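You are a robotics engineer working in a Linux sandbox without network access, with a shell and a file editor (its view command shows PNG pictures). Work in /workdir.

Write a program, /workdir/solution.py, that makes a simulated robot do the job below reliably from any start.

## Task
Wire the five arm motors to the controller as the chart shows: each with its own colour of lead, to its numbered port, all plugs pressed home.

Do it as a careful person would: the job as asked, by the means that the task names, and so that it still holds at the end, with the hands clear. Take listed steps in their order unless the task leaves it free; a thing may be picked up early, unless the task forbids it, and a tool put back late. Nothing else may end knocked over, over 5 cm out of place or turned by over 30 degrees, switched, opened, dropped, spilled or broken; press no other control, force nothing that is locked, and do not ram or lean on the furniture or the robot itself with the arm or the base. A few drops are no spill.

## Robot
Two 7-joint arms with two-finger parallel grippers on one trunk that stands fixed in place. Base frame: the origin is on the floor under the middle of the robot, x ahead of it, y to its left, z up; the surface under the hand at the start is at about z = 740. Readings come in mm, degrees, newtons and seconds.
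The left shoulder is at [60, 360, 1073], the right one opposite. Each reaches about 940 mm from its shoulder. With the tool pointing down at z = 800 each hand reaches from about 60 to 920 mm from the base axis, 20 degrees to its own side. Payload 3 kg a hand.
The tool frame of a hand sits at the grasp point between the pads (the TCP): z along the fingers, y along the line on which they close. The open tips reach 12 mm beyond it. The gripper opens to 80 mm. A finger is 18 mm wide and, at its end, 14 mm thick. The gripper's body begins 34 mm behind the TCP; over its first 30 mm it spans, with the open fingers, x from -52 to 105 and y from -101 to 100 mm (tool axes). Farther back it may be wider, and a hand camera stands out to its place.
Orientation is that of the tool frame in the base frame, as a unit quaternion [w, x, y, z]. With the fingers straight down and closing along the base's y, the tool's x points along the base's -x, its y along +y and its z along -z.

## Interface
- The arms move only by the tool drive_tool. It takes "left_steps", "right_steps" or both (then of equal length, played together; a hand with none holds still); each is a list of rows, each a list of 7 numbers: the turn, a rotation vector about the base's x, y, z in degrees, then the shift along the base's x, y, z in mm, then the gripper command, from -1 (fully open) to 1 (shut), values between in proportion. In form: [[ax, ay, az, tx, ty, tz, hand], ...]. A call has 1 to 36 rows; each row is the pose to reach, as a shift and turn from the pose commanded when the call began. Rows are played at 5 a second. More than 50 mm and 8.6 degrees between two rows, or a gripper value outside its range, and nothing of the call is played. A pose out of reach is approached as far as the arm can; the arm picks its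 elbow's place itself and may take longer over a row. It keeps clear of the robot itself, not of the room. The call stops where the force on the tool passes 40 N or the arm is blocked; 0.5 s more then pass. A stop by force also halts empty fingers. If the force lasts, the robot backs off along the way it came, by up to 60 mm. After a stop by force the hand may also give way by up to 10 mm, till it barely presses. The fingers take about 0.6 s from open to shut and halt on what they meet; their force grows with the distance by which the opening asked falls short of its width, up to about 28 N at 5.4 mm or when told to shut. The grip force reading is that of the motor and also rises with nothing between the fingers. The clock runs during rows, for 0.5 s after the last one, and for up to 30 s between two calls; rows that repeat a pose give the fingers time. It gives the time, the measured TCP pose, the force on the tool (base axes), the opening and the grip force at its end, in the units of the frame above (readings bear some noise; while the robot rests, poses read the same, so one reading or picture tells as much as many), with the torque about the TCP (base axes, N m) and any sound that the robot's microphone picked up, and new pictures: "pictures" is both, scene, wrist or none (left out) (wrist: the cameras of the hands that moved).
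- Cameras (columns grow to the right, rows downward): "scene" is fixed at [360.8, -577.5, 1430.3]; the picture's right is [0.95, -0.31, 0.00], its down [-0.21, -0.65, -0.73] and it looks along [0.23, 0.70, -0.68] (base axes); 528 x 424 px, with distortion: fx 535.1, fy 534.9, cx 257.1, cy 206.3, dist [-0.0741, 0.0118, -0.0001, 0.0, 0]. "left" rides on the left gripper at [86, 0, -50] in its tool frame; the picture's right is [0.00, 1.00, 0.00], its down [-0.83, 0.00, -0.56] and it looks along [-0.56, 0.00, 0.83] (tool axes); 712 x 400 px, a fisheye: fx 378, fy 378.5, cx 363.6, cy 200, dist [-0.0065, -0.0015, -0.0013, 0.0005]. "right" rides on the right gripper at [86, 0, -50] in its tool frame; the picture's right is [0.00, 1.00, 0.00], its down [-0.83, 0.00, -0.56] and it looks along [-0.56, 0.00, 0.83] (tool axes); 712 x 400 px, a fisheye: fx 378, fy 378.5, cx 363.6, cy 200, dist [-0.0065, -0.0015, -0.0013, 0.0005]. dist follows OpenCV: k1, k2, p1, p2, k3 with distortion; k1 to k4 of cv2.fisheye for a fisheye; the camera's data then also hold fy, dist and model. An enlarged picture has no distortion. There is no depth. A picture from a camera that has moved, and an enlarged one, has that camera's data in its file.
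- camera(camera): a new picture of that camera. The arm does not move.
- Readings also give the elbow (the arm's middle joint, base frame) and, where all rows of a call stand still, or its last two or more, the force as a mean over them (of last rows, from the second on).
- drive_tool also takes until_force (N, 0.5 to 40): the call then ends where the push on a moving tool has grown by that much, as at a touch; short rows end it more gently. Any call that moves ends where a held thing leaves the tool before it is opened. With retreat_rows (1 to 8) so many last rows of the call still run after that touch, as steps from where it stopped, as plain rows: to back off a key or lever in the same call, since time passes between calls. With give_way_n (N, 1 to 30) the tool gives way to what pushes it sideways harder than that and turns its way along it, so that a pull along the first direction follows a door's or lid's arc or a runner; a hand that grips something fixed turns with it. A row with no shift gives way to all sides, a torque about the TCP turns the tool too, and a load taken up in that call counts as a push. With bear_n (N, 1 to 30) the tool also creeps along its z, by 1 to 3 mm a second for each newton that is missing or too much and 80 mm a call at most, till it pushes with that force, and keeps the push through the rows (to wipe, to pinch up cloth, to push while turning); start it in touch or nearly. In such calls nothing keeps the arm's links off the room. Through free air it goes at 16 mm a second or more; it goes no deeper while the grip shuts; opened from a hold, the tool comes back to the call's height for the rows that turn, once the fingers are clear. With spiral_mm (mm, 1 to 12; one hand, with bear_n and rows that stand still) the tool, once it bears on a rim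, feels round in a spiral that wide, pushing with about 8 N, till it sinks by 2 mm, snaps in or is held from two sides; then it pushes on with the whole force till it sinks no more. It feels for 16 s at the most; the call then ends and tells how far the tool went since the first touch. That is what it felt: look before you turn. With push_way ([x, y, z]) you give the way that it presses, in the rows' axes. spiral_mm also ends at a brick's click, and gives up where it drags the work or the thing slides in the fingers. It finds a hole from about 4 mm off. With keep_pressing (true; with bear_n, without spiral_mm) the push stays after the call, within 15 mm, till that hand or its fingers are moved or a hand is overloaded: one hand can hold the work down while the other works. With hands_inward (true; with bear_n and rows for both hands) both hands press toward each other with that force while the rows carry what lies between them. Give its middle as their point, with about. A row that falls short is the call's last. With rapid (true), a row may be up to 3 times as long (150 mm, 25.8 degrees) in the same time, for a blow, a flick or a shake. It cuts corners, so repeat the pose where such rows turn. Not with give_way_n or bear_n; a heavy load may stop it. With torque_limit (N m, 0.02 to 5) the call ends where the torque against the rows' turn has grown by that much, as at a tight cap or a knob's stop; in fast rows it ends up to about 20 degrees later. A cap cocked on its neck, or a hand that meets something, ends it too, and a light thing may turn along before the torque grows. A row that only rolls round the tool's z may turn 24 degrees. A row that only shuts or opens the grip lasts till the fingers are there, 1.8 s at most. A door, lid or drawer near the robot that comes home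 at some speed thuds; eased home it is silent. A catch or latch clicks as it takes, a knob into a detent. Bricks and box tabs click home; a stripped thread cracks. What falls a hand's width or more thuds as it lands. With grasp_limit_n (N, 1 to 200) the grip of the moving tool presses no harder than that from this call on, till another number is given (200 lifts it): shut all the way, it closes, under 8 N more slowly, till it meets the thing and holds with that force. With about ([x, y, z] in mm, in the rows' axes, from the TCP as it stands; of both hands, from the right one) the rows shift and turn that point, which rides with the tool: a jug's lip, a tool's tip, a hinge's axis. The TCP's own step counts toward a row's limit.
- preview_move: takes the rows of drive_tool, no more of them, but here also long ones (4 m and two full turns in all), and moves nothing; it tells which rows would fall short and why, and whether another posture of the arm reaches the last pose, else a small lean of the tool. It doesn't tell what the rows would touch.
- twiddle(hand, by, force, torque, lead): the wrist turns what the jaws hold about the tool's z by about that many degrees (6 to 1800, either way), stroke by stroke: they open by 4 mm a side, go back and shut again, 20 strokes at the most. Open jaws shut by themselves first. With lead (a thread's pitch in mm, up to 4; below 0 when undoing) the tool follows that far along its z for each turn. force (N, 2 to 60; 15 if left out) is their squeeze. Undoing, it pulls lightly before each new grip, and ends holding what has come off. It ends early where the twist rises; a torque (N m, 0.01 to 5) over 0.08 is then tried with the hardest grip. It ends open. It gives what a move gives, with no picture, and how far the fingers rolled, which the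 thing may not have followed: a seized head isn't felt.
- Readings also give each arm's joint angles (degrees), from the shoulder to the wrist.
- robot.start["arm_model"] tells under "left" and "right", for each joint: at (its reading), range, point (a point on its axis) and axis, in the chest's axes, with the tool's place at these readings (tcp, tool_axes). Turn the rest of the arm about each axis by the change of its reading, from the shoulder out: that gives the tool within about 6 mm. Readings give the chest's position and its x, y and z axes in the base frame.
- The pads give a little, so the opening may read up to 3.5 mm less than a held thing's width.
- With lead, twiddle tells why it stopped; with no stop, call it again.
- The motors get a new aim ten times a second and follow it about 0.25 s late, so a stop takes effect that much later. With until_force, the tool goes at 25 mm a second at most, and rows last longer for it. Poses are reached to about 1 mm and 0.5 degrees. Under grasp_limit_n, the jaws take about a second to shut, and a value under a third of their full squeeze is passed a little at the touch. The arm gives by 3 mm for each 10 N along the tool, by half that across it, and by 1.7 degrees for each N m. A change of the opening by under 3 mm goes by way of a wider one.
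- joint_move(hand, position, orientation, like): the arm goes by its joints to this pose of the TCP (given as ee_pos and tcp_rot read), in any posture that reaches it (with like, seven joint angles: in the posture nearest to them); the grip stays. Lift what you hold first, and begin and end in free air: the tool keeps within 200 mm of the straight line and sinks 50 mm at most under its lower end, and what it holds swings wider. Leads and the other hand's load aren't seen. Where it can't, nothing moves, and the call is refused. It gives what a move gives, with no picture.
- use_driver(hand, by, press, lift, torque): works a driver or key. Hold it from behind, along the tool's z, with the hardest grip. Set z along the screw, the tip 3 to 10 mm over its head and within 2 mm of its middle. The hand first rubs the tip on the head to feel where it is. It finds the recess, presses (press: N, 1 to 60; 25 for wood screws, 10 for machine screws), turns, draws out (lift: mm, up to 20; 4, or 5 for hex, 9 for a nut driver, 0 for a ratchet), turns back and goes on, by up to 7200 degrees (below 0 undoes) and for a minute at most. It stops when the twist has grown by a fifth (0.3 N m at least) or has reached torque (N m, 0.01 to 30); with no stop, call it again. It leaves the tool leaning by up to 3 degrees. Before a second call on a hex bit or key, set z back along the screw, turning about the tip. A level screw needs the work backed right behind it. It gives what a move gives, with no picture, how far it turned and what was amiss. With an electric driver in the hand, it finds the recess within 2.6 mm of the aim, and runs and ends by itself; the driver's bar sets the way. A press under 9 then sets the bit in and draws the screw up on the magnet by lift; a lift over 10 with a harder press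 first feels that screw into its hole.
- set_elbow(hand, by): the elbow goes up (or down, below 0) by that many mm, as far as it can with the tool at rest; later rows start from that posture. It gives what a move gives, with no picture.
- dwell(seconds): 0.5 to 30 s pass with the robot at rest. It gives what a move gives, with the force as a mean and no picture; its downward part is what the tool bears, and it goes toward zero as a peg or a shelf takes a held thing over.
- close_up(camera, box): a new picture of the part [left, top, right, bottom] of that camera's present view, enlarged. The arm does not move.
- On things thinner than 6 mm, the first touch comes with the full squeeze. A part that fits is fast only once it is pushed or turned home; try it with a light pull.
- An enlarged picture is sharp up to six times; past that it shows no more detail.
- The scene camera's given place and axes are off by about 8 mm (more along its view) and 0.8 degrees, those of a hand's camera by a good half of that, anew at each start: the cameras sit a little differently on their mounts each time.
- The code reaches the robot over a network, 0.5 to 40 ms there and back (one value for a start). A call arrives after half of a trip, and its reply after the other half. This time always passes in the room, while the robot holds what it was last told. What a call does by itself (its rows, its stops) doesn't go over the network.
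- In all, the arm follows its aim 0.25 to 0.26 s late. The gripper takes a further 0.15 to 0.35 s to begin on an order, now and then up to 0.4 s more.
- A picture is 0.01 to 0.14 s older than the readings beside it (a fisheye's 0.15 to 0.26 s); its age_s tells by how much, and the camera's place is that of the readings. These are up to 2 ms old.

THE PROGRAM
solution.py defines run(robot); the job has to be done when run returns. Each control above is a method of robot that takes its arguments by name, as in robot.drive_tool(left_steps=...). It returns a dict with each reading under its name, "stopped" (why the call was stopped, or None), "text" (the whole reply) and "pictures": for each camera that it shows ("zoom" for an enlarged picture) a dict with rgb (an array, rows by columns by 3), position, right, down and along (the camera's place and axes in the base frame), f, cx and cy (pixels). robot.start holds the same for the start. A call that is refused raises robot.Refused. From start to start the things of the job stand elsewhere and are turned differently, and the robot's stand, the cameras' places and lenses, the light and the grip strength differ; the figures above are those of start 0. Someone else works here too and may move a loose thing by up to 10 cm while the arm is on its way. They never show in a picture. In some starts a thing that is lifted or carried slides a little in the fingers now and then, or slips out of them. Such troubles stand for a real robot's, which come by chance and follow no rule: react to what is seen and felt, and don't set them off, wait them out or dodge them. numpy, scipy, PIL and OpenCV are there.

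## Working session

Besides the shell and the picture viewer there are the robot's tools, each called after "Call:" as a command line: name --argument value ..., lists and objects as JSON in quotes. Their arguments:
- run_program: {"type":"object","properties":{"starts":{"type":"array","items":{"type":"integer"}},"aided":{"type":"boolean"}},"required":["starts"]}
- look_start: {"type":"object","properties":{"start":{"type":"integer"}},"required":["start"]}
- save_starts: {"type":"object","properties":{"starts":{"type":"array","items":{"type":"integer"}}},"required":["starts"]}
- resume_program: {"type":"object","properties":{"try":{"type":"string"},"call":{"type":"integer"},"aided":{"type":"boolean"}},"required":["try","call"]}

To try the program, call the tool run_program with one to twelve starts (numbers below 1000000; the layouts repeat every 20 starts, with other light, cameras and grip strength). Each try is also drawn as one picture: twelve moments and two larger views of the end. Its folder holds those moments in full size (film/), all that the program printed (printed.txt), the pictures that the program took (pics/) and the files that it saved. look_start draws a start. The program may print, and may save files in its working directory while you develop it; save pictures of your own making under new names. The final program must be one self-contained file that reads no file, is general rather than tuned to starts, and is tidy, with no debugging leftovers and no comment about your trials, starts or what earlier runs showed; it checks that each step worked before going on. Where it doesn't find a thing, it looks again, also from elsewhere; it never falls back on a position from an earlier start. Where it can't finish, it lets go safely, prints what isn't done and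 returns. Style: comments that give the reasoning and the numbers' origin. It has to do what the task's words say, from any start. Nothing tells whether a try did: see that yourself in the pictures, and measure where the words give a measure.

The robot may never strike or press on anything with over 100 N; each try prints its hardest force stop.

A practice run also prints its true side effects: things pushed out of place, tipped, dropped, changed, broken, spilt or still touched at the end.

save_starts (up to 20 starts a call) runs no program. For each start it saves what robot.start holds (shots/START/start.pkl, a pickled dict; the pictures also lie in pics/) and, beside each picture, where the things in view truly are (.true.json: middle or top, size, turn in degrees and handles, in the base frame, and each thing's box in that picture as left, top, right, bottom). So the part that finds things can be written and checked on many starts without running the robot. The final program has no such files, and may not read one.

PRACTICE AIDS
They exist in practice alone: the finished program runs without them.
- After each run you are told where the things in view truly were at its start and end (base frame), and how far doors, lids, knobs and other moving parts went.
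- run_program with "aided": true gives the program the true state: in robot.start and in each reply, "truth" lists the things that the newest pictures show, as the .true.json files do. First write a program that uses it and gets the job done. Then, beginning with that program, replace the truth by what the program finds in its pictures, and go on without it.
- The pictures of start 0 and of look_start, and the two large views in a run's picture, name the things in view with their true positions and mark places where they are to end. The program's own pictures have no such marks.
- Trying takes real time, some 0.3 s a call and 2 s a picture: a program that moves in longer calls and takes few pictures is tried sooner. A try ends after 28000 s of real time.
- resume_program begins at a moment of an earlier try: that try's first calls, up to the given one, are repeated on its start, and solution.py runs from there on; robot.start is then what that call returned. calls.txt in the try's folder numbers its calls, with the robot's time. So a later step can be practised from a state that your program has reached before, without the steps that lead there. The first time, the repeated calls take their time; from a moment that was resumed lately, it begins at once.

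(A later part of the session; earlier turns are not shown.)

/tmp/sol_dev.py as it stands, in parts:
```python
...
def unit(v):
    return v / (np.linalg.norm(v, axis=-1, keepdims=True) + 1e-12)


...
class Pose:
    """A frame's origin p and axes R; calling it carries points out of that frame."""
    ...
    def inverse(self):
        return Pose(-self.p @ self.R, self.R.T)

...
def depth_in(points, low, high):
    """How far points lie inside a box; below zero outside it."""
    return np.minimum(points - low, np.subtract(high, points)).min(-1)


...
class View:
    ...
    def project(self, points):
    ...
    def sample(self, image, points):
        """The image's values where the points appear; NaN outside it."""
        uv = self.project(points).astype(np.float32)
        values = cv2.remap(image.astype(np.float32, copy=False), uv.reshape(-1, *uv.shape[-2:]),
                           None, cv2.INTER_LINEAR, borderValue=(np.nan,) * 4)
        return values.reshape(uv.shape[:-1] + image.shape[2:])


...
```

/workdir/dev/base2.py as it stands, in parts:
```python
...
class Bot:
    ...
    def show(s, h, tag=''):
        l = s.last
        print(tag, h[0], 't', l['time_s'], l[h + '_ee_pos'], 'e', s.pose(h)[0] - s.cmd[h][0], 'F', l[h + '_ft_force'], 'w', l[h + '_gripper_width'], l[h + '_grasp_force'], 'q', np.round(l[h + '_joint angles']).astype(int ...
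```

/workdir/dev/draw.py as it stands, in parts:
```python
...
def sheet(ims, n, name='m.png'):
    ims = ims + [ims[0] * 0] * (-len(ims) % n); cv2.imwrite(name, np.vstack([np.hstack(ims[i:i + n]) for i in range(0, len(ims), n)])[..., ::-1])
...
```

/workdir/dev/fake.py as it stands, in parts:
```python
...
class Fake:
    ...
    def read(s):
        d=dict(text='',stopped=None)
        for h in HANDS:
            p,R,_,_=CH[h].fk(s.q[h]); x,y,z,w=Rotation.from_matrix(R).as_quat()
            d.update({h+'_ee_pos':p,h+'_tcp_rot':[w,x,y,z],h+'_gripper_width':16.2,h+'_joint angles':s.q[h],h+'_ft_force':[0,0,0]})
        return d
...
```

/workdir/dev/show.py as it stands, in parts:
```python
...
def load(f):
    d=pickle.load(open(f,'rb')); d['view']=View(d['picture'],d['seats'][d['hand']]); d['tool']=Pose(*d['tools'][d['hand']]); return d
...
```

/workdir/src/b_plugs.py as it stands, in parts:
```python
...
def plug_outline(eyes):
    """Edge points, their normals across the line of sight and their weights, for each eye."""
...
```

```bash
cd /workdir && sed -n 1,330p src/d_job.py
```

```text
# --------------------------------------------------------------------------------------- job

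def grip(pitch, behind):
    """The tool in a plug's frame, for fingers at that pitch while the plug points down."""
    return Pose([0, 0, -behind], aim(0, 90).T @ aim(0, pitch))


# From the side the pads cover the body's front 8 mm, which leaves its rear half to the other
# hand. Under a slant of 33 the camera would meet the table when the plug is set.
GRIPS = {'side': grip(0, -1).back(5.5), 'rear': grip(90, 23.5), 'slant': grip(40, 20)}


def flipped(plug):
    """The same plug, for both its faces are alike."""
    return plug @ Pose([0, 0, 0], turn(180 * UP))


def facing(plug, R):
    return plug if plug.R[:, 1] @ R[:, 1] > 0 else flipped(plug)


def hover(tool):
    """Where a hand takes its last look before it goes down to a pose."""
    return tool.back(40) + 50 * UP


def is_square(width):
    """A body that is square between the pads reads 16.1 to 16.8, one held by its corners 20."""
    return 15.3 < width < 17.5


class Job:
    def __init__(self, robot):
        self.arms = Arms(robot)
        self.troubles = (Trouble, robot.Refused)
        self.board = self.chart = None
        self.motor = self.colour = self.port = None  # the present lead
        self.seated = set()
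        self.kind = dict.fromkeys(HANDS)  # of each hand's grip: None, 'any' or a name in GRIPS
        self.held = {}  # hand: its plug's pose in the tool's frame
        self.setbacks = 0  # with the present lead; each new attempt differs by it
        self.tried = []  # places where the fingers came down for the present lead

    # ---- the scene

    def pair(self, place, angle, pitch):
        """Mirrored poses for both hands in the board's frame; the numbers are the left hand's."""
        return {hand: self.board @ Pose(np.multiply(place, [1, SIDE[hand], 1]), aim(angle * SIDE[hand], pitch))
                for hand in HANDS}

    def survey(self, attempt):
        """Find the board exactly, with it the cameras' seats, and return the chart's rows."""
        arms = self.arms
        if attempt:
            arms.go({hand: Pose([500 + 40 * attempt, 200 * SIDE[hand], 1100], aim(0, 90)) for hand in HANDS})
        self.board = find_board([arms.look(hand) for hand in HANDS])
        pictures, chart_pictures = [], []
        for place, angle, pitch in (([20, 135, 150], 0, 90), ([-90, 140, 223], 0, 55), ([55, 100, 160], -90, 90)):
            arms.go(self.pair(np.add(place, np.multiply(attempt, [-10, 8, 10])), angle, pitch))
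            for hand in HANDS:
                pictures.append((hand, arms.zoom(hand, self.board([55, 50 * SIDE[hand], 0]), 150).picture))
                if pitch < 90:
                    chart_pictures.append((hand, arms.look(hand).picture))
        self.board, arms.seats = calibrate(self.board, pictures)
        views = [View(picture, arms.seats[hand]) for hand, picture in chart_pictures]
        self.chart = find_chart(views, self.board)
        return read_chart(views, self.chart)

    def socket(self, name):
        """The pose of a plug that is home in that socket."""
        return self.board @ Pose(SOCKETS[name], aim(0, 90))

    def solid(self, points):
        """How deep points lie in the board, seated plugs, the chart's stand or a side wall."""
        local = self.board.inverse()(points)
        boxes = [MOTOR_ROW, CONTROLLER] + [(SOCKETS[name] - [8, 10, 0], SOCKETS[name] + [8, 10, 45])
                                           for name in self.seated]
        return np.max([depth_in(local, *box) for box in boxes]
                      + [chart_depth(points, self.chart), abs(local[..., 1]) - 480], 0)

    def parked(self, hand, look=0):
        """High up, looking down beside the board, on it, in front of it or farther out."""
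        return self.pair(([50, 300, 290], [70, 170, 290], [-130, 200, 270], [0, 390, 290])[look], -90, 90)[hand]

    def station(self, height):
        """Where leads change hands: over free table in front of the board."""
        return np.array([min(self.board.p[0] - 130, 480), 0, height])

    def port_hands(self):
        """The hands that reach the present port while the other one reaches the motor."""
        def spare(hand, other):
            motor = self.socket(self.motor)
            # By the arm model, a wrist cannot bend up to the slant within 255 of its shoulder's y.
            return min(reach_left(hand, self.socket(self.port) @ GRIPS['rear']),
                       reach_left(other, motor @ GRIPS['slant']), 360 - SIDE[other] * motor.p[1] - 255)

        enough = min(15, max(spare(*pair) for pair in OTHER.items()))
        return [hand for hand in HANDS if spare(hand, OTHER[hand]) >= enough]

    # ---- grips

    def close(self, hand, kind, plug):
        """Grip a plug; to lift it, any hold on its body will do."""
        width = self.arms.jaws(hand, 0)
        if not (10 < width < 30 if kind == 'any' else is_square(width)):
            raise Trouble(f'the jaws came to {width} mm')
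        self.kind[hand] = kind
        # The pads centre the plug and turn it parallel to themselves.
        seen = self.arms.pose(hand).inverse() @ plug
        nose = unit(seen.R[:, 2] * [1, 0, 1])
        self.held[hand] = Pose(seen.p * [1, 0, 1], np.column_stack([np.cross([0, 1, 0], nose), [0, 1, 0], nose]))

    def release(self, hand, opening):
        self.kind[hand] = None
        self.arms.jaws(hand, opening)

    def plug(self, hand):
        return self.arms.pose(hand) @ self.held[hand]

    def check_hold(self, hand, from_aside=False):
        """Measure the plug in the hand; a grip that is no longer fit for its use counts as 'any'.

        A hand's own camera lies in the plane of its pads, where it can mistake a lean by 10,
        enough to jam the plug. The other hand's camera, looking from aside, shows it well.
        """
        tool, kind = self.arms.pose(hand), self.kind[hand]

        def measure(eye, *search):
            view = self.arms.zoom(eye, self.plug(hand)(MIDDLE), 34)
            score, plug = held_plug(view, self.colour, tool, self.held[hand], *search)
            if score > 0.35:
                self.held[hand] = tool.inverse() @ plug
            return score > 0.35

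        if from_aside:
            seen = measure(OTHER[hand], [6, 0.8, 6, 1.5, 10, 1.5], (-4, 0, 4), (-12, 0, 12))
            seen |= measure(hand, [0.7, 1, 0.4, 2, 0.7, 2])
        else:
            seen = measure(hand, [6, 1, 6, 2, 8, 2], (-4, 0, 4))
        actual = self.held[hand].inverse()
        tilt = rotvec(actual.R @ GRIPS[kind].R.T)[1]
        tips = actual(hand_points(17)[0])[:, 2].max()
        # The fingers must leave room for the other hand's or clear the socket, the camera the table.
        if not {'side': seen and abs(tilt) < 25 and -6 < actual.p[2] < 7,
                'rear': tips < -1.5 and abs(tilt) < 18,
                'slant': seen and tips < -1.5 and -7 < tilt < 20}[kind]:
            self.kind[hand] = 'any'
            raise Trouble(f'the {kind} grip is not true')

    # ---- from the table

    def plugs_seen(self, view, around, radius, colours):
        """[(score, pose)] of these colours' plugs on the table, or dropped on the board."""
        span = np.arange(-radius, radius)
        surface = grid(around[0] + span, around[1] + span, [self.board.p[2] - BOARD_HEIGHT + 6])[:, :, 0]
        if self.setbacks:
            local = self.board.inverse()(surface)
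            surface[np.maximum(depth_in(local, *MOTOR_ROW), depth_in(local, *CONTROLLER)) > 0, 2] += BOARD_HEIGHT
        sight = np.linspace(surface[::5, ::5], view.position, 40)
        hidden = cv2.resize(self.solid(sight).max(0), surface.shape[:2]) > 2
        surface[hidden | (view.project(surface)[..., 1] > 310)] = np.nan  # below that row are the fingers
        return [sighting for colour in colours for sighting in lying_plugs(view, colour, surface)]

    def times_tried(self, place):
        return sum(np.linalg.norm((place - other)[:2]) < 15 for other in self.tried)

    def plan_pick(self, hands, sightings, neighbours=()):
        """The best (hand, opening, landing pose, gripping pose, plug) to take a plug from above.

        Where a neighbour leaves no room for a finger, the fingers land ahead of the nose and
        slide back along the plug, which pushes the neighbour off.
        """
        plugs = []
        for score, plug in sorted(sightings, key=lambda sighting: -sighting[0]):
            if all(np.linalg.norm(plug(MIDDLE) - other(MIDDLE)) > 12 for _, other in plugs):
                plugs.append((score, plug))
        port_hands, plans = self.port_hands(), []
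        # A skewed plug turns into line as the jaws shut, but a square grip is surer.
        ways = [(skew, 0) for skew in (0, 15, -15, 30, -30, 40, -40)] + [(0, 36)]
        for hand, (score, plug), flip, (skew, slide), pitch in itertools.product(
                hands, plugs, (0, 180), ways, (90, 80, 70, 62, 105, 120)):
            opening, ahead = 28 + abs(skew) / 8, azimuth(plug.R[:, 2])
            fingers, bulk = hand_points(opening)
            R = aim(ahead + flip + skew, pitch)
            tool = Pose(plug(MIDDLE) - 6 * R[:, 2], R)
            tool += (plug(MIDDLE)[2] - 3 - tool(fingers)[:, 2].min()) * UP  # tips 3 over the table
            landing = tool + slide * heading(ahead)
            reach = min(reach_left(hand, pose) for pose in (tool, landing, hover(landing)))
            room = reach > 3 and -self.solid(np.r_[tool(bulk), landing(bulk), landing(fingers)]).max()
            if room < 4:
                continue
            beside = min([-depth_in(other.inverse()(landing(fingers)), [-7, -9, -26], [7, 9, 4]).max()
                          for _, other in [*plugs, *neighbours] if other is not plug] + [4])
            cost = (abs(skew) / 15 + abs(pitch - 85) / 30 + slide / 8 + 1.5 * (4 - beside)
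                    + max(15 - room, 0) / 2 + max(25 - reach, 0) / 4 + 10 * max(1 - score, 0)
                    + abs(wrap(azimuth(R[:, 1]) - 90 - inward(hand))) / 90 + 2 * (hand not in port_hands)
                    + np.hypot(*(tool.p - self.arms.pose(hand).p)[:2]) / 60
                    + 4 * self.times_tried(landing.p))
            plans.append((cost, hand, opening, landing, tool, plug))
        if not plans:
            raise Trouble('no plug of it is in sight and in reach')
        return min(plans, key=lambda plan: plan[0])[1:]

    def pick(self):
        """Lift the lead by one plug."""
        arms, sightings = self.arms, []
        own, others = [self.colour], set(COLOURS) - {self.colour}
        arms.opening = dict.fromkeys(HANDS, 50)
        # Print and glints pass for a white plug up to a score of 1; without a better one, look on.
        for look in range(4):
            arms.go({hand: self.parked(hand, look) for hand in HANDS})
            arms.untwist()
            for hand in HANDS:
                sightings += self.plugs_seen(arms.look(hand), self.board([30, 130 * SIDE[hand], 0]), 350, own)
            if any(score > 1 and not self.times_tried(plug(MIDDLE)) for score, plug in sightings):
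                break
        hand, _, landing, tool, plug = self.plan_pick(HANDS, sightings)
        try:
            # The lead may be moved meanwhile: go down only on what a near view confirms.
            for _ in range(4):
                above = max(hover(landing).p[2] + 70, self.board.p[2] + 150)
                arms.go(*[{hand: pose + max(above - pose.p[2], 0) * UP} for pose in (arms.pose(hand), hover(landing))],
                        {hand: hover(landing), OTHER[hand]: self.parked(OTHER[hand])})
                view = arms.look(hand)
                _, opening, landing, tool, plug = self.plan_pick(
                    [hand], self.plugs_seen(view, plug(MIDDLE), 130, own),
                    self.plugs_seen(view, plug(MIDDLE), 80, others))
                shift, angle = arms.miss(hand, hover(landing))
                if shift < 25 and angle < 35:
                    break
            else:
                raise Trouble('it does not lie still')
        finally:
            self.tried.append(landing.p)
        arms.opening[hand] = opening
        arms.go({hand: landing.back(55)}, {hand: landing.back(22)}, step=20, rest=0)
        arms.settle(hand, landing.back(22), 1.3)
        arms.creep(hand, landing)
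        if np.any(landing.p != tool.p):
            arms.creep(hand, tool)
        self.close(hand, 'any', facing(plug, tool.R))

    def raised(self, hand):
        """Legs that lift a lead within the arm's reach and bring it forward past the board's end."""
        tool = self.arms.pose(hand)
        if tool.p[2] > 1000:
            return []
        R = aim(azimuth(tool.R[:, 1]) - 90, 80)
        return [{hand: tool.back(50)}] + [{hand: Pose([min(tool.p[0], x), tool.p[1], 1140], R)}
                                          for x in (600, self.station(0)[0] + 30)]

    def trail(self, hand, R):
        """Where the lead's free end hangs, from a hand with these axes.

        The cable is stiff, so its end hangs aside, the way it leaves the hand. A plug held from
        behind sends it out past the palm, on the camera's side.
        """
        if self.held[hand].R[2, 2] > 0.85:
            return 35 * unit(R[:, 0] * [1, 1, 0]) - 208 * UP
        rear = -R @ self.held[hand].R[:, 2]
        return 62 * unit(rear * [1, 1, 0]) - (253 - 35 * rear[2]) * UP

    def put_down(self, hand):
        """Lay the lead out in front of the board."""
        R = aim(inward(hand), 80)
        # Dragged farther than it is lowered, the cable cannot curl up. Dragged away from the
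        # side where it leaves, it cannot wind round a finger.
        way = np.sign(self.trail(hand, R)[1]) * heading(90)
        low = Pose(self.station(780) - 130 * way, R)
        self.arms.go(*self.raised(hand), {hand: Pose(self.station(1040) + 170 * way, R)}, {hand: low}, step=30)
        self.release(hand, 50)
        self.arms.go({hand: low + 40 * (UP - way)}, {hand: low + 200 * UP})

    # ---- from hand to hand

    def take(self, hand, kind):
        """Grip the plug that hangs from the other hand."""
        arms, holder = self.arms, OTHER[hand]
        # The forearm of a slanting hand rises toward the holder, unless the lead hangs high.
        place, bearing = ((self.station(990), inward(hand)) if kind == 'side' else
                          ([440, 90 * SIDE[holder], 1190], -76 * SIDE[hand]))
        spot = Pose(place, aim(bearing, 90))
        # A cable keeps some of a sharp bend, so the holder leans the way that lowers the plug's rear.
        R = aim(inward(holder) + (0, 25, -25)[self.setbacks % 3], 100 if self.held[holder].R[0, 2] > 0.7 else 70)
        arms.opening[hand] = 54
        arms.go(*self.raised(holder), {holder: Pose(spot.p - self.trail(holder, R), R),
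                                       hand: (spot @ grip(20, 10)).back(140)}, rest=8, gentle=True)
        arms.untwist()

        def tool_for(plug):
            # A hand that points up has its wrist at the table. A steep one would push the cable
            # away, and its forearm would meet the holder.
            square = elevation(plug.R[:, 0])  # the pitch of a hand that meets the plug squarely
            if kind == 'side':
                return plug @ grip(np.clip(np.clip(square, -10, 25) - square, -15, 20), -1).back(5.5)
            return plug @ grip(np.clip(max(min(38 - square, 43), -10 - square), 38, 57), 20)

        def twist(plug):
            return wrap(bearing - azimuth(tool_for(plug).R[:, 2]))

        def carry(plug):
            """The holder's motion that brings the plug to the spot and faces it to the taker."""
            return Pose(spot.p, turn(twist(plug) * UP)) @ Pose(-plug.p)

        def awkward(plug):
            pitch = -elevation(tool_for(plug).R[:, 2])
            return (max(15 - reach_left(holder, carry(plug) @ arms.pose(holder)), 0) + abs(twist(plug)) / 60
                    + 4 * max(-12 - pitch, 0, pitch - (30 if kind == 'side' else 44)))

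        # After each move the hanging end swings or creeps for 4 to 8 s, so two looks have to agree.
        plug, near = spot, False
        for _ in range(12):
            last, guess = plug, plug if near else spot
            score, plug = hanging_plug(arms.zoom(hand, guess(MIDDLE), 55 if near else 100), self.colour, guess)
            if score < 0.5 or elevation(plug.R[:, 2]) > -12:
                raise Trouble('no plug is seen hanging')
            shift = np.linalg.norm(plug(MIDDLE) - last(MIDDLE))
            if shift > 12 and not near:
                continue
            plug = min(plug, flipped(plug), key=awkward)
            if awkward(plug) > 22:
                raise Trouble('the plug hangs too crooked')
            # The taker itself follows a twist of up to 17.
            if abs(twist(plug)) > 17 or np.linalg.norm(plug.p - spot.p) > 50:
                lift, plug = carry(plug) @ arms.pose(holder), carry(plug) @ plug
                # A cable at rest may not pass on a mere turn, but it follows a light tug.
                arms.go({holder: lift + 15 * UP, hand: tool_for(plug).back(65)}, {holder: lift},
                        step=25, rest=8, gentle=True)
```

```bash
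cd /workdir && sed -n 331,800p src/d_job.py
```

```text
            elif near and shift < 3:
                break
            else:
                arms.go({hand: tool_for(plug).back(50)}, step=25)
            near = True
        else:
            raise Trouble('the hanging plug does not come square and to rest')
        tool = tool_for(plug)
        arms.go({hand: tool.back(30)}, {hand: tool}, step=12, rest=0)
        arms.settle(hand, tool, 1.5)
        self.close(hand, kind, plug)

    def hand_over(self, hand):
        """Let the first plug go, and grip from behind the one that the other hand has taken."""
        arms, giver = self.arms, OTHER[hand]
        if hand not in self.port_hands():
            # The hands swap their parts. Side by side, they bend the cable least.
            arms.go({giver: Pose(self.station(1100) + [0, 50 * SIDE[giver], 0], aim(inward(giver), 90)),
                     hand: Pose(self.station(1120) + [0, 110 * SIDE[hand], 0], aim(inward(hand), 55))}, step=30)
            self.kind[giver] = 'any'
            self.release(hand, 40)
            return arms.untwist()
        offer = Pose(self.station(1040), aim(inward(giver), 35))
        # Here the cable is slack, and the plug that is let go swings down clear of the giver.
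        arms.go({giver: offer, hand: Pose(offer.p + [0, 110 * SIDE[hand], 140], aim(inward(hand), 70))}, step=30)
        self.release(hand, 40)
        self.check_hold(giver)
        plug = facing(self.plug(giver), arms.pose(hand).R)
        tool = plug @ GRIPS['rear']
        arms.go({hand: tool.back(70)}, {hand: tool.back(15)}, step=25, rest=0)
        arms.creep(hand, tool)
        self.close(hand, 'rear', plug)
        self.release(giver, 44)
        arms.go({giver: offer.back(30)}, {giver: offer.back(60), hand: tool.back(80)}, rest=0)
        arms.untwist()

    # ---- into the sockets

    def insert(self, hand, name):
        """Press the plug in until it snaps; where it lands on the rim, feel for the opening."""
        arms = self.arms
        for spiral in (5, 9):
            arms.go(*[{hand: self.over(hand, name, height)} for height in (10, 4)], step=10, rest=0)
            arms.settle(hand, self.over(hand, name, 4), 0.7)
            # The catch takes over 10 N, for which the arm gives by 3 mm and more.
            arms.sounds.clear()
            arms.go({hand: self.over(hand, name, -NOSE - 7)}, step=2, rest=1, until_force=17)
            if not arms.sounds:
                arms.drive({hand: np.zeros((2, 6))}, bear_n=18, spiral_mm=spiral, push_way=[0, 0, -1])
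            if arms.sounds[-1:] == ['snap']:
                # Take the load off (5 N for each mm), so that the fingers do not jump as they open.
                arms.go({hand: arms.pose(hand) + 0.2 * arms.force(hand)[2] * UP}, rest=0)
                self.seated.add(name)
                return self.release(hand, 30)
            arms.go({hand: arms.pose(hand) + 18 * UP}, step=10)
            self.check_hold(hand)
        self.kind[hand] = 'any'
        raise Trouble(f'the plug did not snap into {name}')

    def over(self, hand, name, height):
        """The hand's pose that has its plug's nose that high over a socket."""
        return (self.socket(name) + (NOSE + height) * UP) @ self.held[hand].inverse()

    def set_port(self, hand):
        """Bring both plugs down together, 160 to 190 apart, so that the cable stays slack."""
        arms, other = self.arms, OTHER[hand]
        self.check_hold(other)
        tool = self.over(hand, self.port, 14)
        # The motor hand waits in front of the motors, turned so that the hands stay 35 apart.
        R, side = aim(-65 * SIDE[other], 35), SIDE[other]
        arms.go({hand: tool + [-50, 0, 245], other: Pose(tool.p + [-190, 60 * side, 135], R)},
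                {hand: tool + 115 * UP, other: Pose(tool.p + [-155, 85 * side, 110], R)}, step=35)
        self.check_hold(hand, from_aside=True)  # up here no cable of another lead is in the way
        tool = self.over(hand, self.port, 14)
        arms.go({hand: tool, other: Pose(tool.p + [-155, 65 * side, 33], R)}, step=35)
        self.insert(hand, self.port)

    def set_motor(self, hand):
        """The port hand measures the other's grip, and clears away while that swings to the front."""
        arms, other, side = self.arms, OTHER[hand], SIDE[hand]
        wait = arms.pose(hand) + 17 * UP
        # This puts the camera 260 from the plug, 45 to the side of its face.
        eye = Pose(wait.p - 160 * heading(70 * side) + 80 * UP, aim(70 * side, 55))
        arms.go({other: arms.pose(other) + [-20, 0, 150]},
                {other: Pose(eye.p + [60, -30 * side, 60], aim(50 * side, 75)), hand: wait}, {other: eye})
        self.check_hold(hand, from_aside=True)
        # Kept steep, the wrist has the range for the swing.
        steep = Pose(wait.p + [-5, -30 * side, 0], aim(-40 * side, 72))
        over = self.over(hand, self.motor, 22)
        arms.go({other: eye + [40, -100 * side, 80]}, {other: self.parked(other), hand: steep},
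                {hand: Pose(over.p + [-30, 0, 25], aim(0, 65))}, {hand: over})
        self.insert(hand, self.motor)
        away = arms.pose(hand).back(60)
        arms.go({hand: away}, {hand: Pose(away.p + 130 * UP, aim(0, 75))})

    def unplug(self, name):
        """A lead with one loose end is taken up again by the end whose place is known."""
        arms, tool = self.arms, self.socket(name) @ GRIPS['rear']
        port_hands = self.port_hands()
        hand = max(HANDS, key=lambda hand: min(reach_left(hand, tool), 15) + (hand in port_hands))
        arms.opening[hand] = 34
        arms.go({hand: tool + [-40, 0, 200], OTHER[hand]: self.parked(OTHER[hand])},
                {hand: tool.back(70)}, {hand: tool.back(20)}, step=30)
        arms.creep(hand, tool)
        self.seated.remove(name)
        self.close(hand, 'rear', self.socket(name))
        arms.go({hand: tool.back(25)}, step=3)

    # ---- the order of things

    def step(self):
        """Do the next thing for the present lead, going by what the hands hold."""
        holder = {kind: hand for hand, kind in self.kind.items() if kind}
        ends = self.seated & {self.motor, self.port}
        if ends and 'slant' in holder:
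            self.set_motor(holder['slant'])
        elif ends:
            self.unplug(ends.pop())
        elif 'slant' in holder:
            self.set_port(holder['rear'])
        elif 'side' in holder:
            self.hand_over(OTHER[holder['side']])
        elif holder.get('rear') in self.port_hands():
            self.take(OTHER[holder['rear']], 'slant')
        elif holder:
            self.take(OTHER[holder.popitem()[1]], 'side')
        else:
            self.pick()

    def regroup(self, afresh):
        """After a trouble: keep one grip at most (afresh: none), and park the empty hands."""
        arms = self.arms
        holders = sorted((hand for hand in HANDS if self.kind[hand] and arms.width(hand) > 1.2),
                         key=lambda hand: arms.pose(hand).R[2, 2])  # the steeper hand is kept
        if self.seated & {self.motor, self.port}:
            holders = []
        if len(holders) == 2 and arms.pose(holders[0]).p[2] < 950:
            arms.go({hand: arms.pose(hand) + [-110, 0, 150] for hand in HANDS}, step=30)
        arms.untwist()
        for hand in sorted(set(HANDS) - set(holders[:1]), key=lambda hand: arms.pose(hand).p[2]):
            self.release(hand, 34)
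            tool = arms.pose(hand)
            # Low down the way out leads up. High up it is level, as the other hand may be above.
            away = Pose([*tool.back(60).p[:2], max(tool.p[2], 950)], tool.R)
            arms.go({hand: tool.back(60 if tool.p[2] < 900 else 10)}, {hand: away}, {hand: self.parked(hand)}, step=30)
        for hand in holders[:1]:
            if self.kind[hand] != 'rear' or not is_square(arms.width(hand)):
                self.kind[hand] = 'any'
            if afresh:
                self.put_down(hand)

    def wire(self, row):
        """Work on one lead until both its plugs are home, or nine setbacks have come."""
        self.motor, self.colour, self.port = row
        self.setbacks, self.tried, mended = 0, [], 0
        while not self.seated >= {self.motor, self.port} or mended < self.setbacks:
            try:
                if mended < self.setbacks:
                    self.regroup(afresh=self.setbacks % 3 == 0 or self.setbacks > 9)
                    mended = self.setbacks
                    if self.setbacks >= 9:
                        return
                else:
                    self.step()
            except self.troubles as trouble:
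                print(f'{self.colour} lead: {trouble}')
                self.setbacks += 1
                if self.setbacks > 12:
                    raise

    def inspect(self, rows):
        """Strike from the plugs that were heard to snap in each one that is now seen not home."""
        arms = self.arms
        arms.opening = dict.fromkeys(HANDS, 80)
        unsure = {name: colour for motor, colour, port in rows for name in self.seated & {motor, port}}
        for look in (0, 1):
            arms.go({hand: self.parked(hand, look) for hand in HANDS})
            for hand, name in itertools.product(HANDS, sorted(unsure)):
                home = self.socket(name)
                if name in unsure and (look or SOCKETS[name][1] * SIDE[hand] >= 0):
                    verdict = is_home(arms.zoom(hand, home(MIDDLE), 45), unsure[name], home)
                    if verdict is not None:
                        del unsure[name]
                    if verdict is False:
                        self.seated.remove(name)
            if not unsure:
                break


def run(robot):
    job = Job(robot)
    for attempt in range(4):
        try:
            rows = job.survey(attempt)
            break
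        except job.troubles as trouble:
            print(f'Looking again: {trouble}')
    else:
        print('Not done: no motor is wired, for the board or the chart could not be made out.')
        return
    # Long runs come first: they lie flat, while the slack of short ones stands in the way.
    rows.sort(key=lambda row: -np.linalg.norm(SOCKETS[row[0]] - SOCKETS[row[2]]))
    try:
        for _ in range(3):
            for row in rows:
                job.wire(row)
            job.inspect(rows)
            if len(job.seated) == len(SOCKETS):
                break
    except job.troubles as trouble:
        print(f'Giving up: {trouble}')
        robot.drive_tool(**{hand + '_steps': [[0] * 6 + [0]] for hand in HANDS})
    for motor, colour, port in rows:
        done = job.seated >= {motor, port}
        print(f"{'Done' if done else 'Not done'}: {motor} by the {colour} lead to port {port}")
```

```bash
cd /workdir && cat dev/show.py && ls runs/032_start64 runs/032_start71 | head -120 && cat build.py && ls dev
```

```text
for f in ('src/a_base.py','src/b_plugs.py','dev/draw.py'): exec(open(f).read())
import sys
def load(f):
    d=pickle.load(open(f,'rb')); d['view']=View(d['picture'],d['seats'][d['hand']]); d['tool']=Pose(*d['tools'][d['hand']]); return d
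if __name__=='__main__':
    ims=[]
    for f in sys.argv[3:]:
        d=load(f); v=d['view']; S=int(sys.argv[2]); im=cv2.resize(v.rgb,(S,S*v.rgb.shape[0]//v.rgb.shape[1]),interpolation=cv2.INTER_AREA).copy(); k=S/v.rgb.shape[1]
        if d.get('fit'):
            p,R=d['fit']; pts,_,w=plug_outline((R.T@(v.position-p))[None])
            for (x,y),ww in zip((v.project(p+pts[0]@R.T)+.5)*k-.5,w[0]):
                if ww>0: cv2.circle(im,(int(x*8),int(y*8)),6,(0,255,255) if ww>.4 else (255,0,255),-1,cv2.LINE_AA,3)
        cv2.putText(im,f[5:8]+' '+f.split('/')[-1][:-4]+f" {d.get('score',0):.2f}",(3,14),0,.45,(255,255,0)); ims.append(im)
    H=max(i.shape[0] for i in ims); sheet([np.pad(i,((0,H-i.shape[0]),(0,0),(0,0))) for i in ims],int(sys.argv[1]))
runs/032_start64:
013_calib_None.pkl
013_chart_None.pkl
017_lying_white.pkl
018_lying_white.pkl
020_lying_white.pkl
027_hang_white.pkl
028_hang_white.pkl
030_hang_white.pkl
032_hang_white.pkl
039_hang_white.pkl
040_hang_white.pkl
041_hang_white.pkl
042_hang_white.pkl
043_hang_white.pkl
044_hang_white.pkl
046_hang_white.pkl
048_hang_white.pkl
053_held_white.pkl
060_hang_white.pkl
061_hang_white.pkl
063_hang_white.pkl
065_hang_white.pkl
068_held_white.pkl
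070_aside_white.pkl
071_held_white.pkl
079_aside_white.pkl
080_held_white.pkl
090_lying_blue.pkl
091_lying_blue.pkl
093_lying_blue.pkl
098_hang_blue.pkl
099_hang_blue.pkl
101_hang_blue.pkl
103_hang_blue.pkl
105_hang_blue.pkl
110_held_blue.pkl
117_hang_blue.pkl
118_hang_blue.pkl
120_hang_blue.pkl
122_hang_blue.pkl
125_held_blue.pkl
127_aside_blue.pkl
128_held_blue.pkl
135_aside_blue.pkl
136_held_blue.pkl
145_home_white.pkl
146_home_blue.pkl
147_home_white.pkl
148_home_blue.pkl
150_home_blue.pkl
151_home_blue.pkl
calls.txt
film
film.png
log.txt
pics
printed.txt
solution.py
state_107.pkl
state_115.pkl
state_124.pkl
state_13.pkl
state_133.pkl
state_25.pkl
state_34.pkl
state_36.pkl
state_50.pkl
state_58.pkl
state_67.pkl
state_77.pkl
state_87.pkl
state_96.pkl

runs/032_start71:
013_calib_None.pkl
013_chart_None.pkl
015_lying_white.pkl
016_lying_white.pkl
018_lying_white.pkl
025_hang_white.pkl
026_hang_white.pkl
028_hang_white.pkl
030_hang_white.pkl
037_hang_white.pkl
038_hang_white.pkl
039_hang_white.pkl
040_hang_white.pkl
041_hang_white.pkl
042_hang_white.pkl
044_hang_white.pkl
049_held_white.pkl
056_hang_white.pkl
057_hang_white.pkl
059_hang_white.pkl
061_hang_white.pkl
064_held_white.pkl
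066_aside_white.pkl
067_held_white.pkl
077_aside_white.pkl
078_held_white.pkl
088_lying_blue.pkl
089_lying_blue.pkl
091_lying_blue.pkl
097_hang_blue.pkl
098_hang_blue.pkl
099_hang_blue.pkl
101_hang_blue.pkl
103_hang_blue.pkl
108_held_blue.pkl
115_hang_blue.pkl
116_hang_blue.pkl
118_hang_blue.pkl
120_hang_blue.pkl
123_held_blue.pkl
125_aside_blue.pkl
126_held_blue.pkl
136_aside_blue.pkl
137_held_blue.pkl
148_home_white.pkl
"""build.py [final] [assist] [state=path] [stop=expr] [extra=file]"""
import sys, base64, re
args = dict(a.split('=', 1) if '=' in a else (a, 1) for a in sys.argv[1:])
text = ''.join(open('src/' + f).read() for f in ('a_base.py', 'b_plugs.py', 'c_arms.py', 'd_job.py'))
if 'final' not in args:
    st = args.get('state')
    text += f"\nASSIST = {'assist' in args}\nSTOP = {args.get('stop')!r}\nONLY = {args.get('only')!r}\nCALL0 = {int(re.findall(r'state_([0-9]+)', st)[0]) if st else 0}\n"
    text += f"STATE = {base64.b64encode(open(st, 'rb').read()) if st else None!r}\n" + open('dev/hooks.py').read()
    if 'extra' in args: text += open(args['extra']).read()
compile(text, 'solution.py', 'exec')
open('solution.py', 'w').write(text)
base.py
base2.py
boards.pkl
body.py
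draw.py
e1.py
e2.py
e3.py
e4.py
e5.py
e6.py
e7.py
ed.py
el.py
el2.py
fake.py
first.py
frozen.py
hooks.py
hs.py
kin.py
lg.sh
m2.py
mont.py
obs_004_start0.pkl
obs_004_start20.pkl
p1.py
show.py
slip.py
st1.py
st2.py
st3.py
st4.py
st5.py
st6.py
t.py
t10.py
t11.py
t12.py
t13.py
t14.py
t2.py
t3.py
t4.py
t5.py
t6.py
t7.py
t8.py
t9.py
vis.py
wall.py
x1.py
x2.py
x3.py
x4.py
x5.py
```

```bash
cd /workdir && cat dev/hooks.py && cat dev/draw.py && python3 dev/show.py 2 600 runs/032_start64/135_aside_blue.pkl runs/032_start64/136_held_blue.pkl
```

```text
# =================================================================== DEV HOOKS (not in the final file)
import pickle as _pk, base64 as _b64, time as _time, traceback as _tb
np.set_printoptions(precision=1, suppress=True, linewidth=200)
class _D: n = CALL0; truth = []; job = None; k = 0; t = 0; log = open('log.txt', 'w')
def _log(*a, show=False):
    print(*a, file=_D.log, flush=True)
    if show: print(*a)
def _descr(q): return 'None' if q is None else f"c {q([0,0,-8])} yaw {wrap(azimuth(q.R[:,1]),180):.0f} tilt {np.degrees(np.arccos(np.clip(-q.R[2, 2],-1,1))):.0f}"
class _Robot:
    def __init__(s, r): s.r = r; s.start = r.start; s.Refused = r.Refused
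    def __getattr__(s, name):
        def call(**kw):
            _D.n += 1
            rep = getattr(s.r, name)(**kw)
            if rep.get('pictures') and 'truth' in rep: _D.truth = rep['truth']
            if 'time_s' in rep:
                _D.t = rep['time_s']
                hs = [h for h in HANDS if h + '_steps' in kw or kw.get('hand') == h]
                _log(f" #{_D.n} t{_D.t} n{len(kw.get(hs[0] + '_steps', '')) if hs else 0}", name if name != 'drive_tool' else {k: v for k, v in kw.items() if 'steps' not in k} or '', *[f"{h[0]} {rep[h + '_ee_pos']} F{rep[h + '_ft_force']} w{rep[h + '_gripper_width']} q{np.round(rep[h + '_joint angles']).astype(int)} e{rep[h + '_elbow'][1]:.0f}" for h in hs])
                extra = [l for l in rep['text'].split('\n') if not l.startswith(('time_s', 'left', 'right', 'chest', 'truth', 'stops so far'))]
                if extra: _log(f'   NOTE #{_D.n}', extra, show=any(w not in ('heard: snap',) and 'as much as was asked' not in w and not w.startswith(('stops so far', 'hardest press')) for w in extra))
            return rep
        return call
def _keep(name, **kw):
    _D.k += 1; j = _D.job
    _pk.dump(dict(kw, truth=_D.truth, colour=j.colour, seats=j.arms.seats, board=j.board and (j.board.p, j.board.R), chart=j.chart and (j.chart.p, j.chart.R), seated=set(j.seated),
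                  tools={h: (j.arms.pose(h).p, j.arms.pose(h).R) for h in HANDS}, kind=dict(j.kind)), open(f'{_D.n:03d}_{name}_{j.colour}.pkl', 'wb'))
def _hand(view): return min(HANDS, key=lambda h: np.linalg.norm(_D.job.arms.pose(h)([86, 0, -50]) - view.position))
def _true(colour, near):
    T = [t for t in _D.truth if t['name'] == colour + ' plug']
    return min(T, key=lambda t: np.linalg.norm(near - t['centre'])) if T else None
def _tt(t): return '' if t is None else f"| true {t['centre']} yaw {wrap(t['yaw'],180):.0f} tilt {t.get('tilt')}"
_hanging, _held, _lying, _calibrate, _find_socket = hanging_plug, held_plug, lying_plugs, calibrate, find_socket
def hanging_plug(view, colour, guess, spread=1):
    if spread > 1: _log('  wide'); return _hanging(view, colour, guess, spread)
    sc, q = _hanging(view, colour, guess); t = _true(colour, guess.p)
    _keep('hang', picture=view.picture, hand=_hand(view), guess=(guess.p, guess.R), fit=q and (q.p, q.R), score=sc)
    _log(f'  hang #{_D.n} {sc:.2f} guess {guess([0,0,-8])}', _descr(q), _tt(t))
    if ASSIST and t and (sc < .45 or np.linalg.norm(q([0, 0, -8]) - t['centre']) > 8 or abs(wrap(azimuth(q.R[:, 1]) - t['yaw'], 180)) > 15):
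        seeds = [Pose(t['centre'], turn(heading(a) * t.get('tilt', 0)) @ aim(t['yaw'] - 90, 90)).back(-8) for a in range(0, 360, 30)]
        sc, q = fit_plug(view, colour, seeds, [1, 1, 1, 5, 5, 3]); _log(f'  ASSISTED hang #{_D.n} {sc:.2f}', _descr(q), show=True); sc = 1
    return sc, q
def held_plug(view, colour, tool, last, *search):
    sc, q = _held(view, colour, tool, last, *search); t = _true(colour, tool.p); rel = tool.inverse() @ q
    eye = _hand(view); own = np.linalg.norm(_D.job.arms.pose(eye).p - tool.p) < 1
    _keep('held' if own else 'aside', picture=view.picture, hand=eye, last=(last.p, last.R), fit=(q.p, q.R), score=sc, search=search)
    _log(f'  {"held" if own else "aside"} #{_D.n} {sc:.2f} moved {rel.p - last.p} {rotvec(rel.R @ last.R.T)}', _descr(q), _tt(t))
    return sc, q
def lying_plugs(view, colour, surface):
    t0 = _time.process_time(); F = _lying(view, colour, surface)
    _keep('lying', picture=view.picture, hand=_hand(view), surface=surface.astype(np.float32)[::10, ::10])
    _log(f'  lying #{_D.n} {_time.process_time() - t0:.1f}s', [(round(float(s), 2), *q([0, 0, -8])[:2].round().astype(int).tolist(), int(azimuth(q.R[:, 2]))) for s, q in F], '| true', [(*t['centre'], t['yaw']) for t in _D.truth if t['name'] == colour + ' plug'])
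    return F
_is_home = is_home
def is_home(view, colour, home):
    out = _is_home(view, colour, home); old = _D.job.colour; _D.job.colour = colour
    _keep('home', picture=view.picture, hand=_hand(view), home=(home.p, home.R)); _D.job.colour = old
    _log(f'  home #{_D.n} {colour} {home.p} {out}', show=not out); return out
def calibrate(board, pictures):
    _keep('calib', pictures=pictures); t0 = _time.process_time(); out = _calibrate(board, pictures)
    _log('  calibrated', out and (out[0].p, round(azimuth(out[0].R[:, 0]), 2), out[1]), f'from {board.p} in {_time.process_time() - t0:.1f}s', show=True); return out
_read_chart = read_chart
def read_chart(views, chart):
    _keep('chart', pictures=[(_hand(v), v.picture) for v in views]); out = _read_chart(views, chart)
    _log('  chart', chart.p, out and ' '.join(m[:2] + c[0] + p for m, c, p in out), show=True); return out
def _plain(x):
    if isinstance(x, Pose): return ('POSE', x.p, x.R)
    if isinstance(x, dict): return {k: (np.zeros((400, 712, 0)) if k == 'rgb' else _plain(v)) for k, v in x.items()}
    if isinstance(x, (list, tuple)): return type(x)(_plain(v) for v in x)
    return x
def _rich(x):
    if isinstance(x, tuple) and len(x) == 3 and isinstance(x[0], str) and x[0] == 'POSE': return Pose(x[1], x[2])
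    if isinstance(x, dict): return {k: _rich(v) for k, v in x.items()}
    if isinstance(x, (list, tuple)): return type(x)(_rich(v) for v in x)
    return x
_step, _init, _survey, _wire, _regroup = Job.step, Job.__init__, Job.survey, Job.wire, Job.regroup
def _state(self):
    _pk.dump(_plain(dict(job={k: v for k, v in vars(self).items() if k not in ('arms', 'troubles')}, arms={k: v for k, v in vars(self.arms).items() if k != 'robot'}, rows=_D.rows)), open(f'state_{_D.n}.pkl', 'wb'))
def step(self):
    if _D.resumed and _D.resumed[0] == self.colour: self.setbacks, self.tried = _D.resumed[1:]
    _D.resumed = None
    _state(self)
    _log(f'STEP #{_D.n} t{_D.t} {self.colour}', self.kind, list(self.seated), _time.strftime('%T'))
    if STOP and eval(STOP, dict(job=self, n=_D.n, t=_D.t)): raise KeyboardInterrupt
    return _step(self)
def regroup(self, afresh):
    _log(f'REGROUP #{_D.n} t{_D.t} {self.colour} setbacks {self.setbacks} afresh {afresh}', self.kind, list(self.seated), show=True)
    return _regroup(self, afresh)
def init(self, robot):
    _D.job = self; _D.resumed = None
    if STATE:
        S = _rich(_pk.loads(_b64.b64decode(STATE))); robot.start = dict(S['arms']['reading'], pictures={h: S['arms']['first'][h][1] for h in HANDS}); _init(self, robot)
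        vars(self).update(S['job']); vars(self.arms).update(S['arms']); _D.rows = S['rows']; _D.resumed = (self.colour, 0, self.tried)
    else: _init(self, robot)
def survey(self, attempt):
    if not STATE: _D.rows = _survey(self, attempt)
    return [r for r in _D.rows if not ONLY or r[1] in ONLY]
Job.step, Job.__init__, Job.survey, Job.regroup = step, init, survey, regroup
_inspect = Job.inspect
def inspect(self, rows):
    _inspect(self, rows)
    if ONLY: raise KeyboardInterrupt
Job.inspect = inspect
_run = run
def run(robot):
    t0 = _time.time()
    try: _run(_Robot(robot))
    except KeyboardInterrupt: _log('stopped by hook', show=True)
    except Exception: _log(_tb.format_exc()[-900:], show=True)
    _log(f'END #{_D.n} t{_D.t} real {_time.time() - t0:.0f}s cpu {_time.process_time():.0f}s', sorted(_D.job.seated), show=True)
import pickle, glob, time, json
np.set_printoptions(precision=1, suppress=True, linewidth=200)
def overlay(view, pose, size=400, text='', mm=28):
    p, R = pose.p, pose.R
    pts, nor, w = plug_outline((R.T @ (view.position - p))[None]); uv = view.project(p + pts[0] @ R.T)
    c = view.project(p - 12 * R[:, 2]); half = mm * view.scale(p); k = size / 2 / half
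    im = cv2.warpAffine(view.rgb, np.array([[k, 0, size / 2 - k * c[0]], [0, k, size / 2 - k * c[1]]]), (size, size), flags=cv2.INTER_CUBIC)
    for (u, v), ww in zip((uv - c) * k + size / 2, w[0]):
        if ww > 0: cv2.circle(im, (int(u * 8), int(v * 8)), 9, (0, 255, 255) if ww > .4 else (255, 0, 255), -1, cv2.LINE_AA, 3)
    cv2.putText(im, text, (4, 14), 0, .45, (255, 255, 0)); return im
def sheet(ims, n, name='m.png'):
    ims = ims + [ims[0] * 0] * (-len(ims) % n); cv2.imwrite(name, np.vstack([np.hstack(ims[i:i + n]) for i in range(0, len(ims), n)])[..., ::-1])
def descr(q): return f"c {q([0,0,-8])} yaw {azimuth(q.R[:,1]):.0f} tilt {np.degrees(np.arccos(-q.R[2, 2])):.1f}"
def seat_from_tool(d):
    A = np.array([[0, 1, 0], [-.826, 0, -.563], [-.563, 0, .826]]); return np.r_[A @ d[:3], A @ d[3:]]
def truth(n):
    T={}
    for f in glob.glob(f'shots/{n}/pics/*.true.json'):
        for t in json.load(open(f))['things']: T[(t['name'],tuple(t['centre']))]=t
    return list(T.values())
```

View /workdir/m.png

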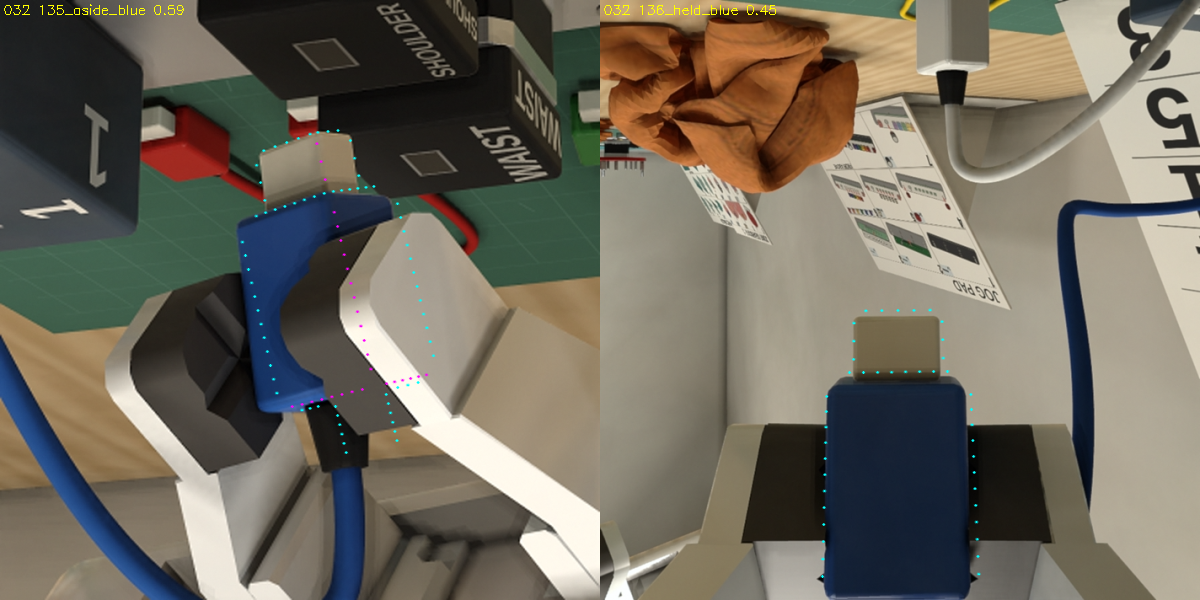

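```bash
cd /workdir && cat > /tmp/a1.py <<'EOF'
import sys
sys.argv=sys.argv[:1]
exec(open('dev/show.py').read().split("if __name__")[0])
OTHER={'left':'right','right':'left'}
def mk(view,tool,box):
    def shows(points):
        ways = np.multiply.outer(np.arange(0, 40, 3), unit(view.position - points))
        sight = tool.inverse()(points + ways)
        sight[..., 1] = abs(sight[..., 1])
        return ((depth_in(sight, *box).max(0) < 0) & np.isfinite(view.sample(view.rgb[..., 0], points)))
    return shows
def draw(d,q,shows,S=400,text=''):
    v=d['view']; im=cv2.resize(v.rgb,(S,S),interpolation=cv2.INTER_AREA).copy(); k=S/v.rgb.shape[1]
    pts,_,w=plug_outline((q.R.T@(v.position-q.p))[None]); W=q(pts); s=shows(W)[0]
    for (x,y),ww,ss in zip((v.project(W[0])+.5)*k-.5,w[0],s):
        if ww>0: cv2.circle(im,(int(x*8),int(y*8)),10,(255,0,0) if not ss else (0,255,255) if ww>.4 else (255,0,255),-1,cv2.LINE_AA,3)
    cv2.putText(im,text,(3,14),0,.45,(255,255,0)); return im
if __name__=='__main__':
    ims=[]
    for f in sorted(glob.glob('runs/032_*/*_aside_*.pkl')):
        d=load(f); tool=Pose(*d['tools'][OTHER[d['hand']]])
        ims.append(draw(d,Pose(*d['fit']),mk(d['view'],tool,([-11,7,-99],[11,25,13])),text=f[5:]))
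    sheet(ims,4)
EOF
python3 /tmp/a1.py
```

```text
(no output)
```

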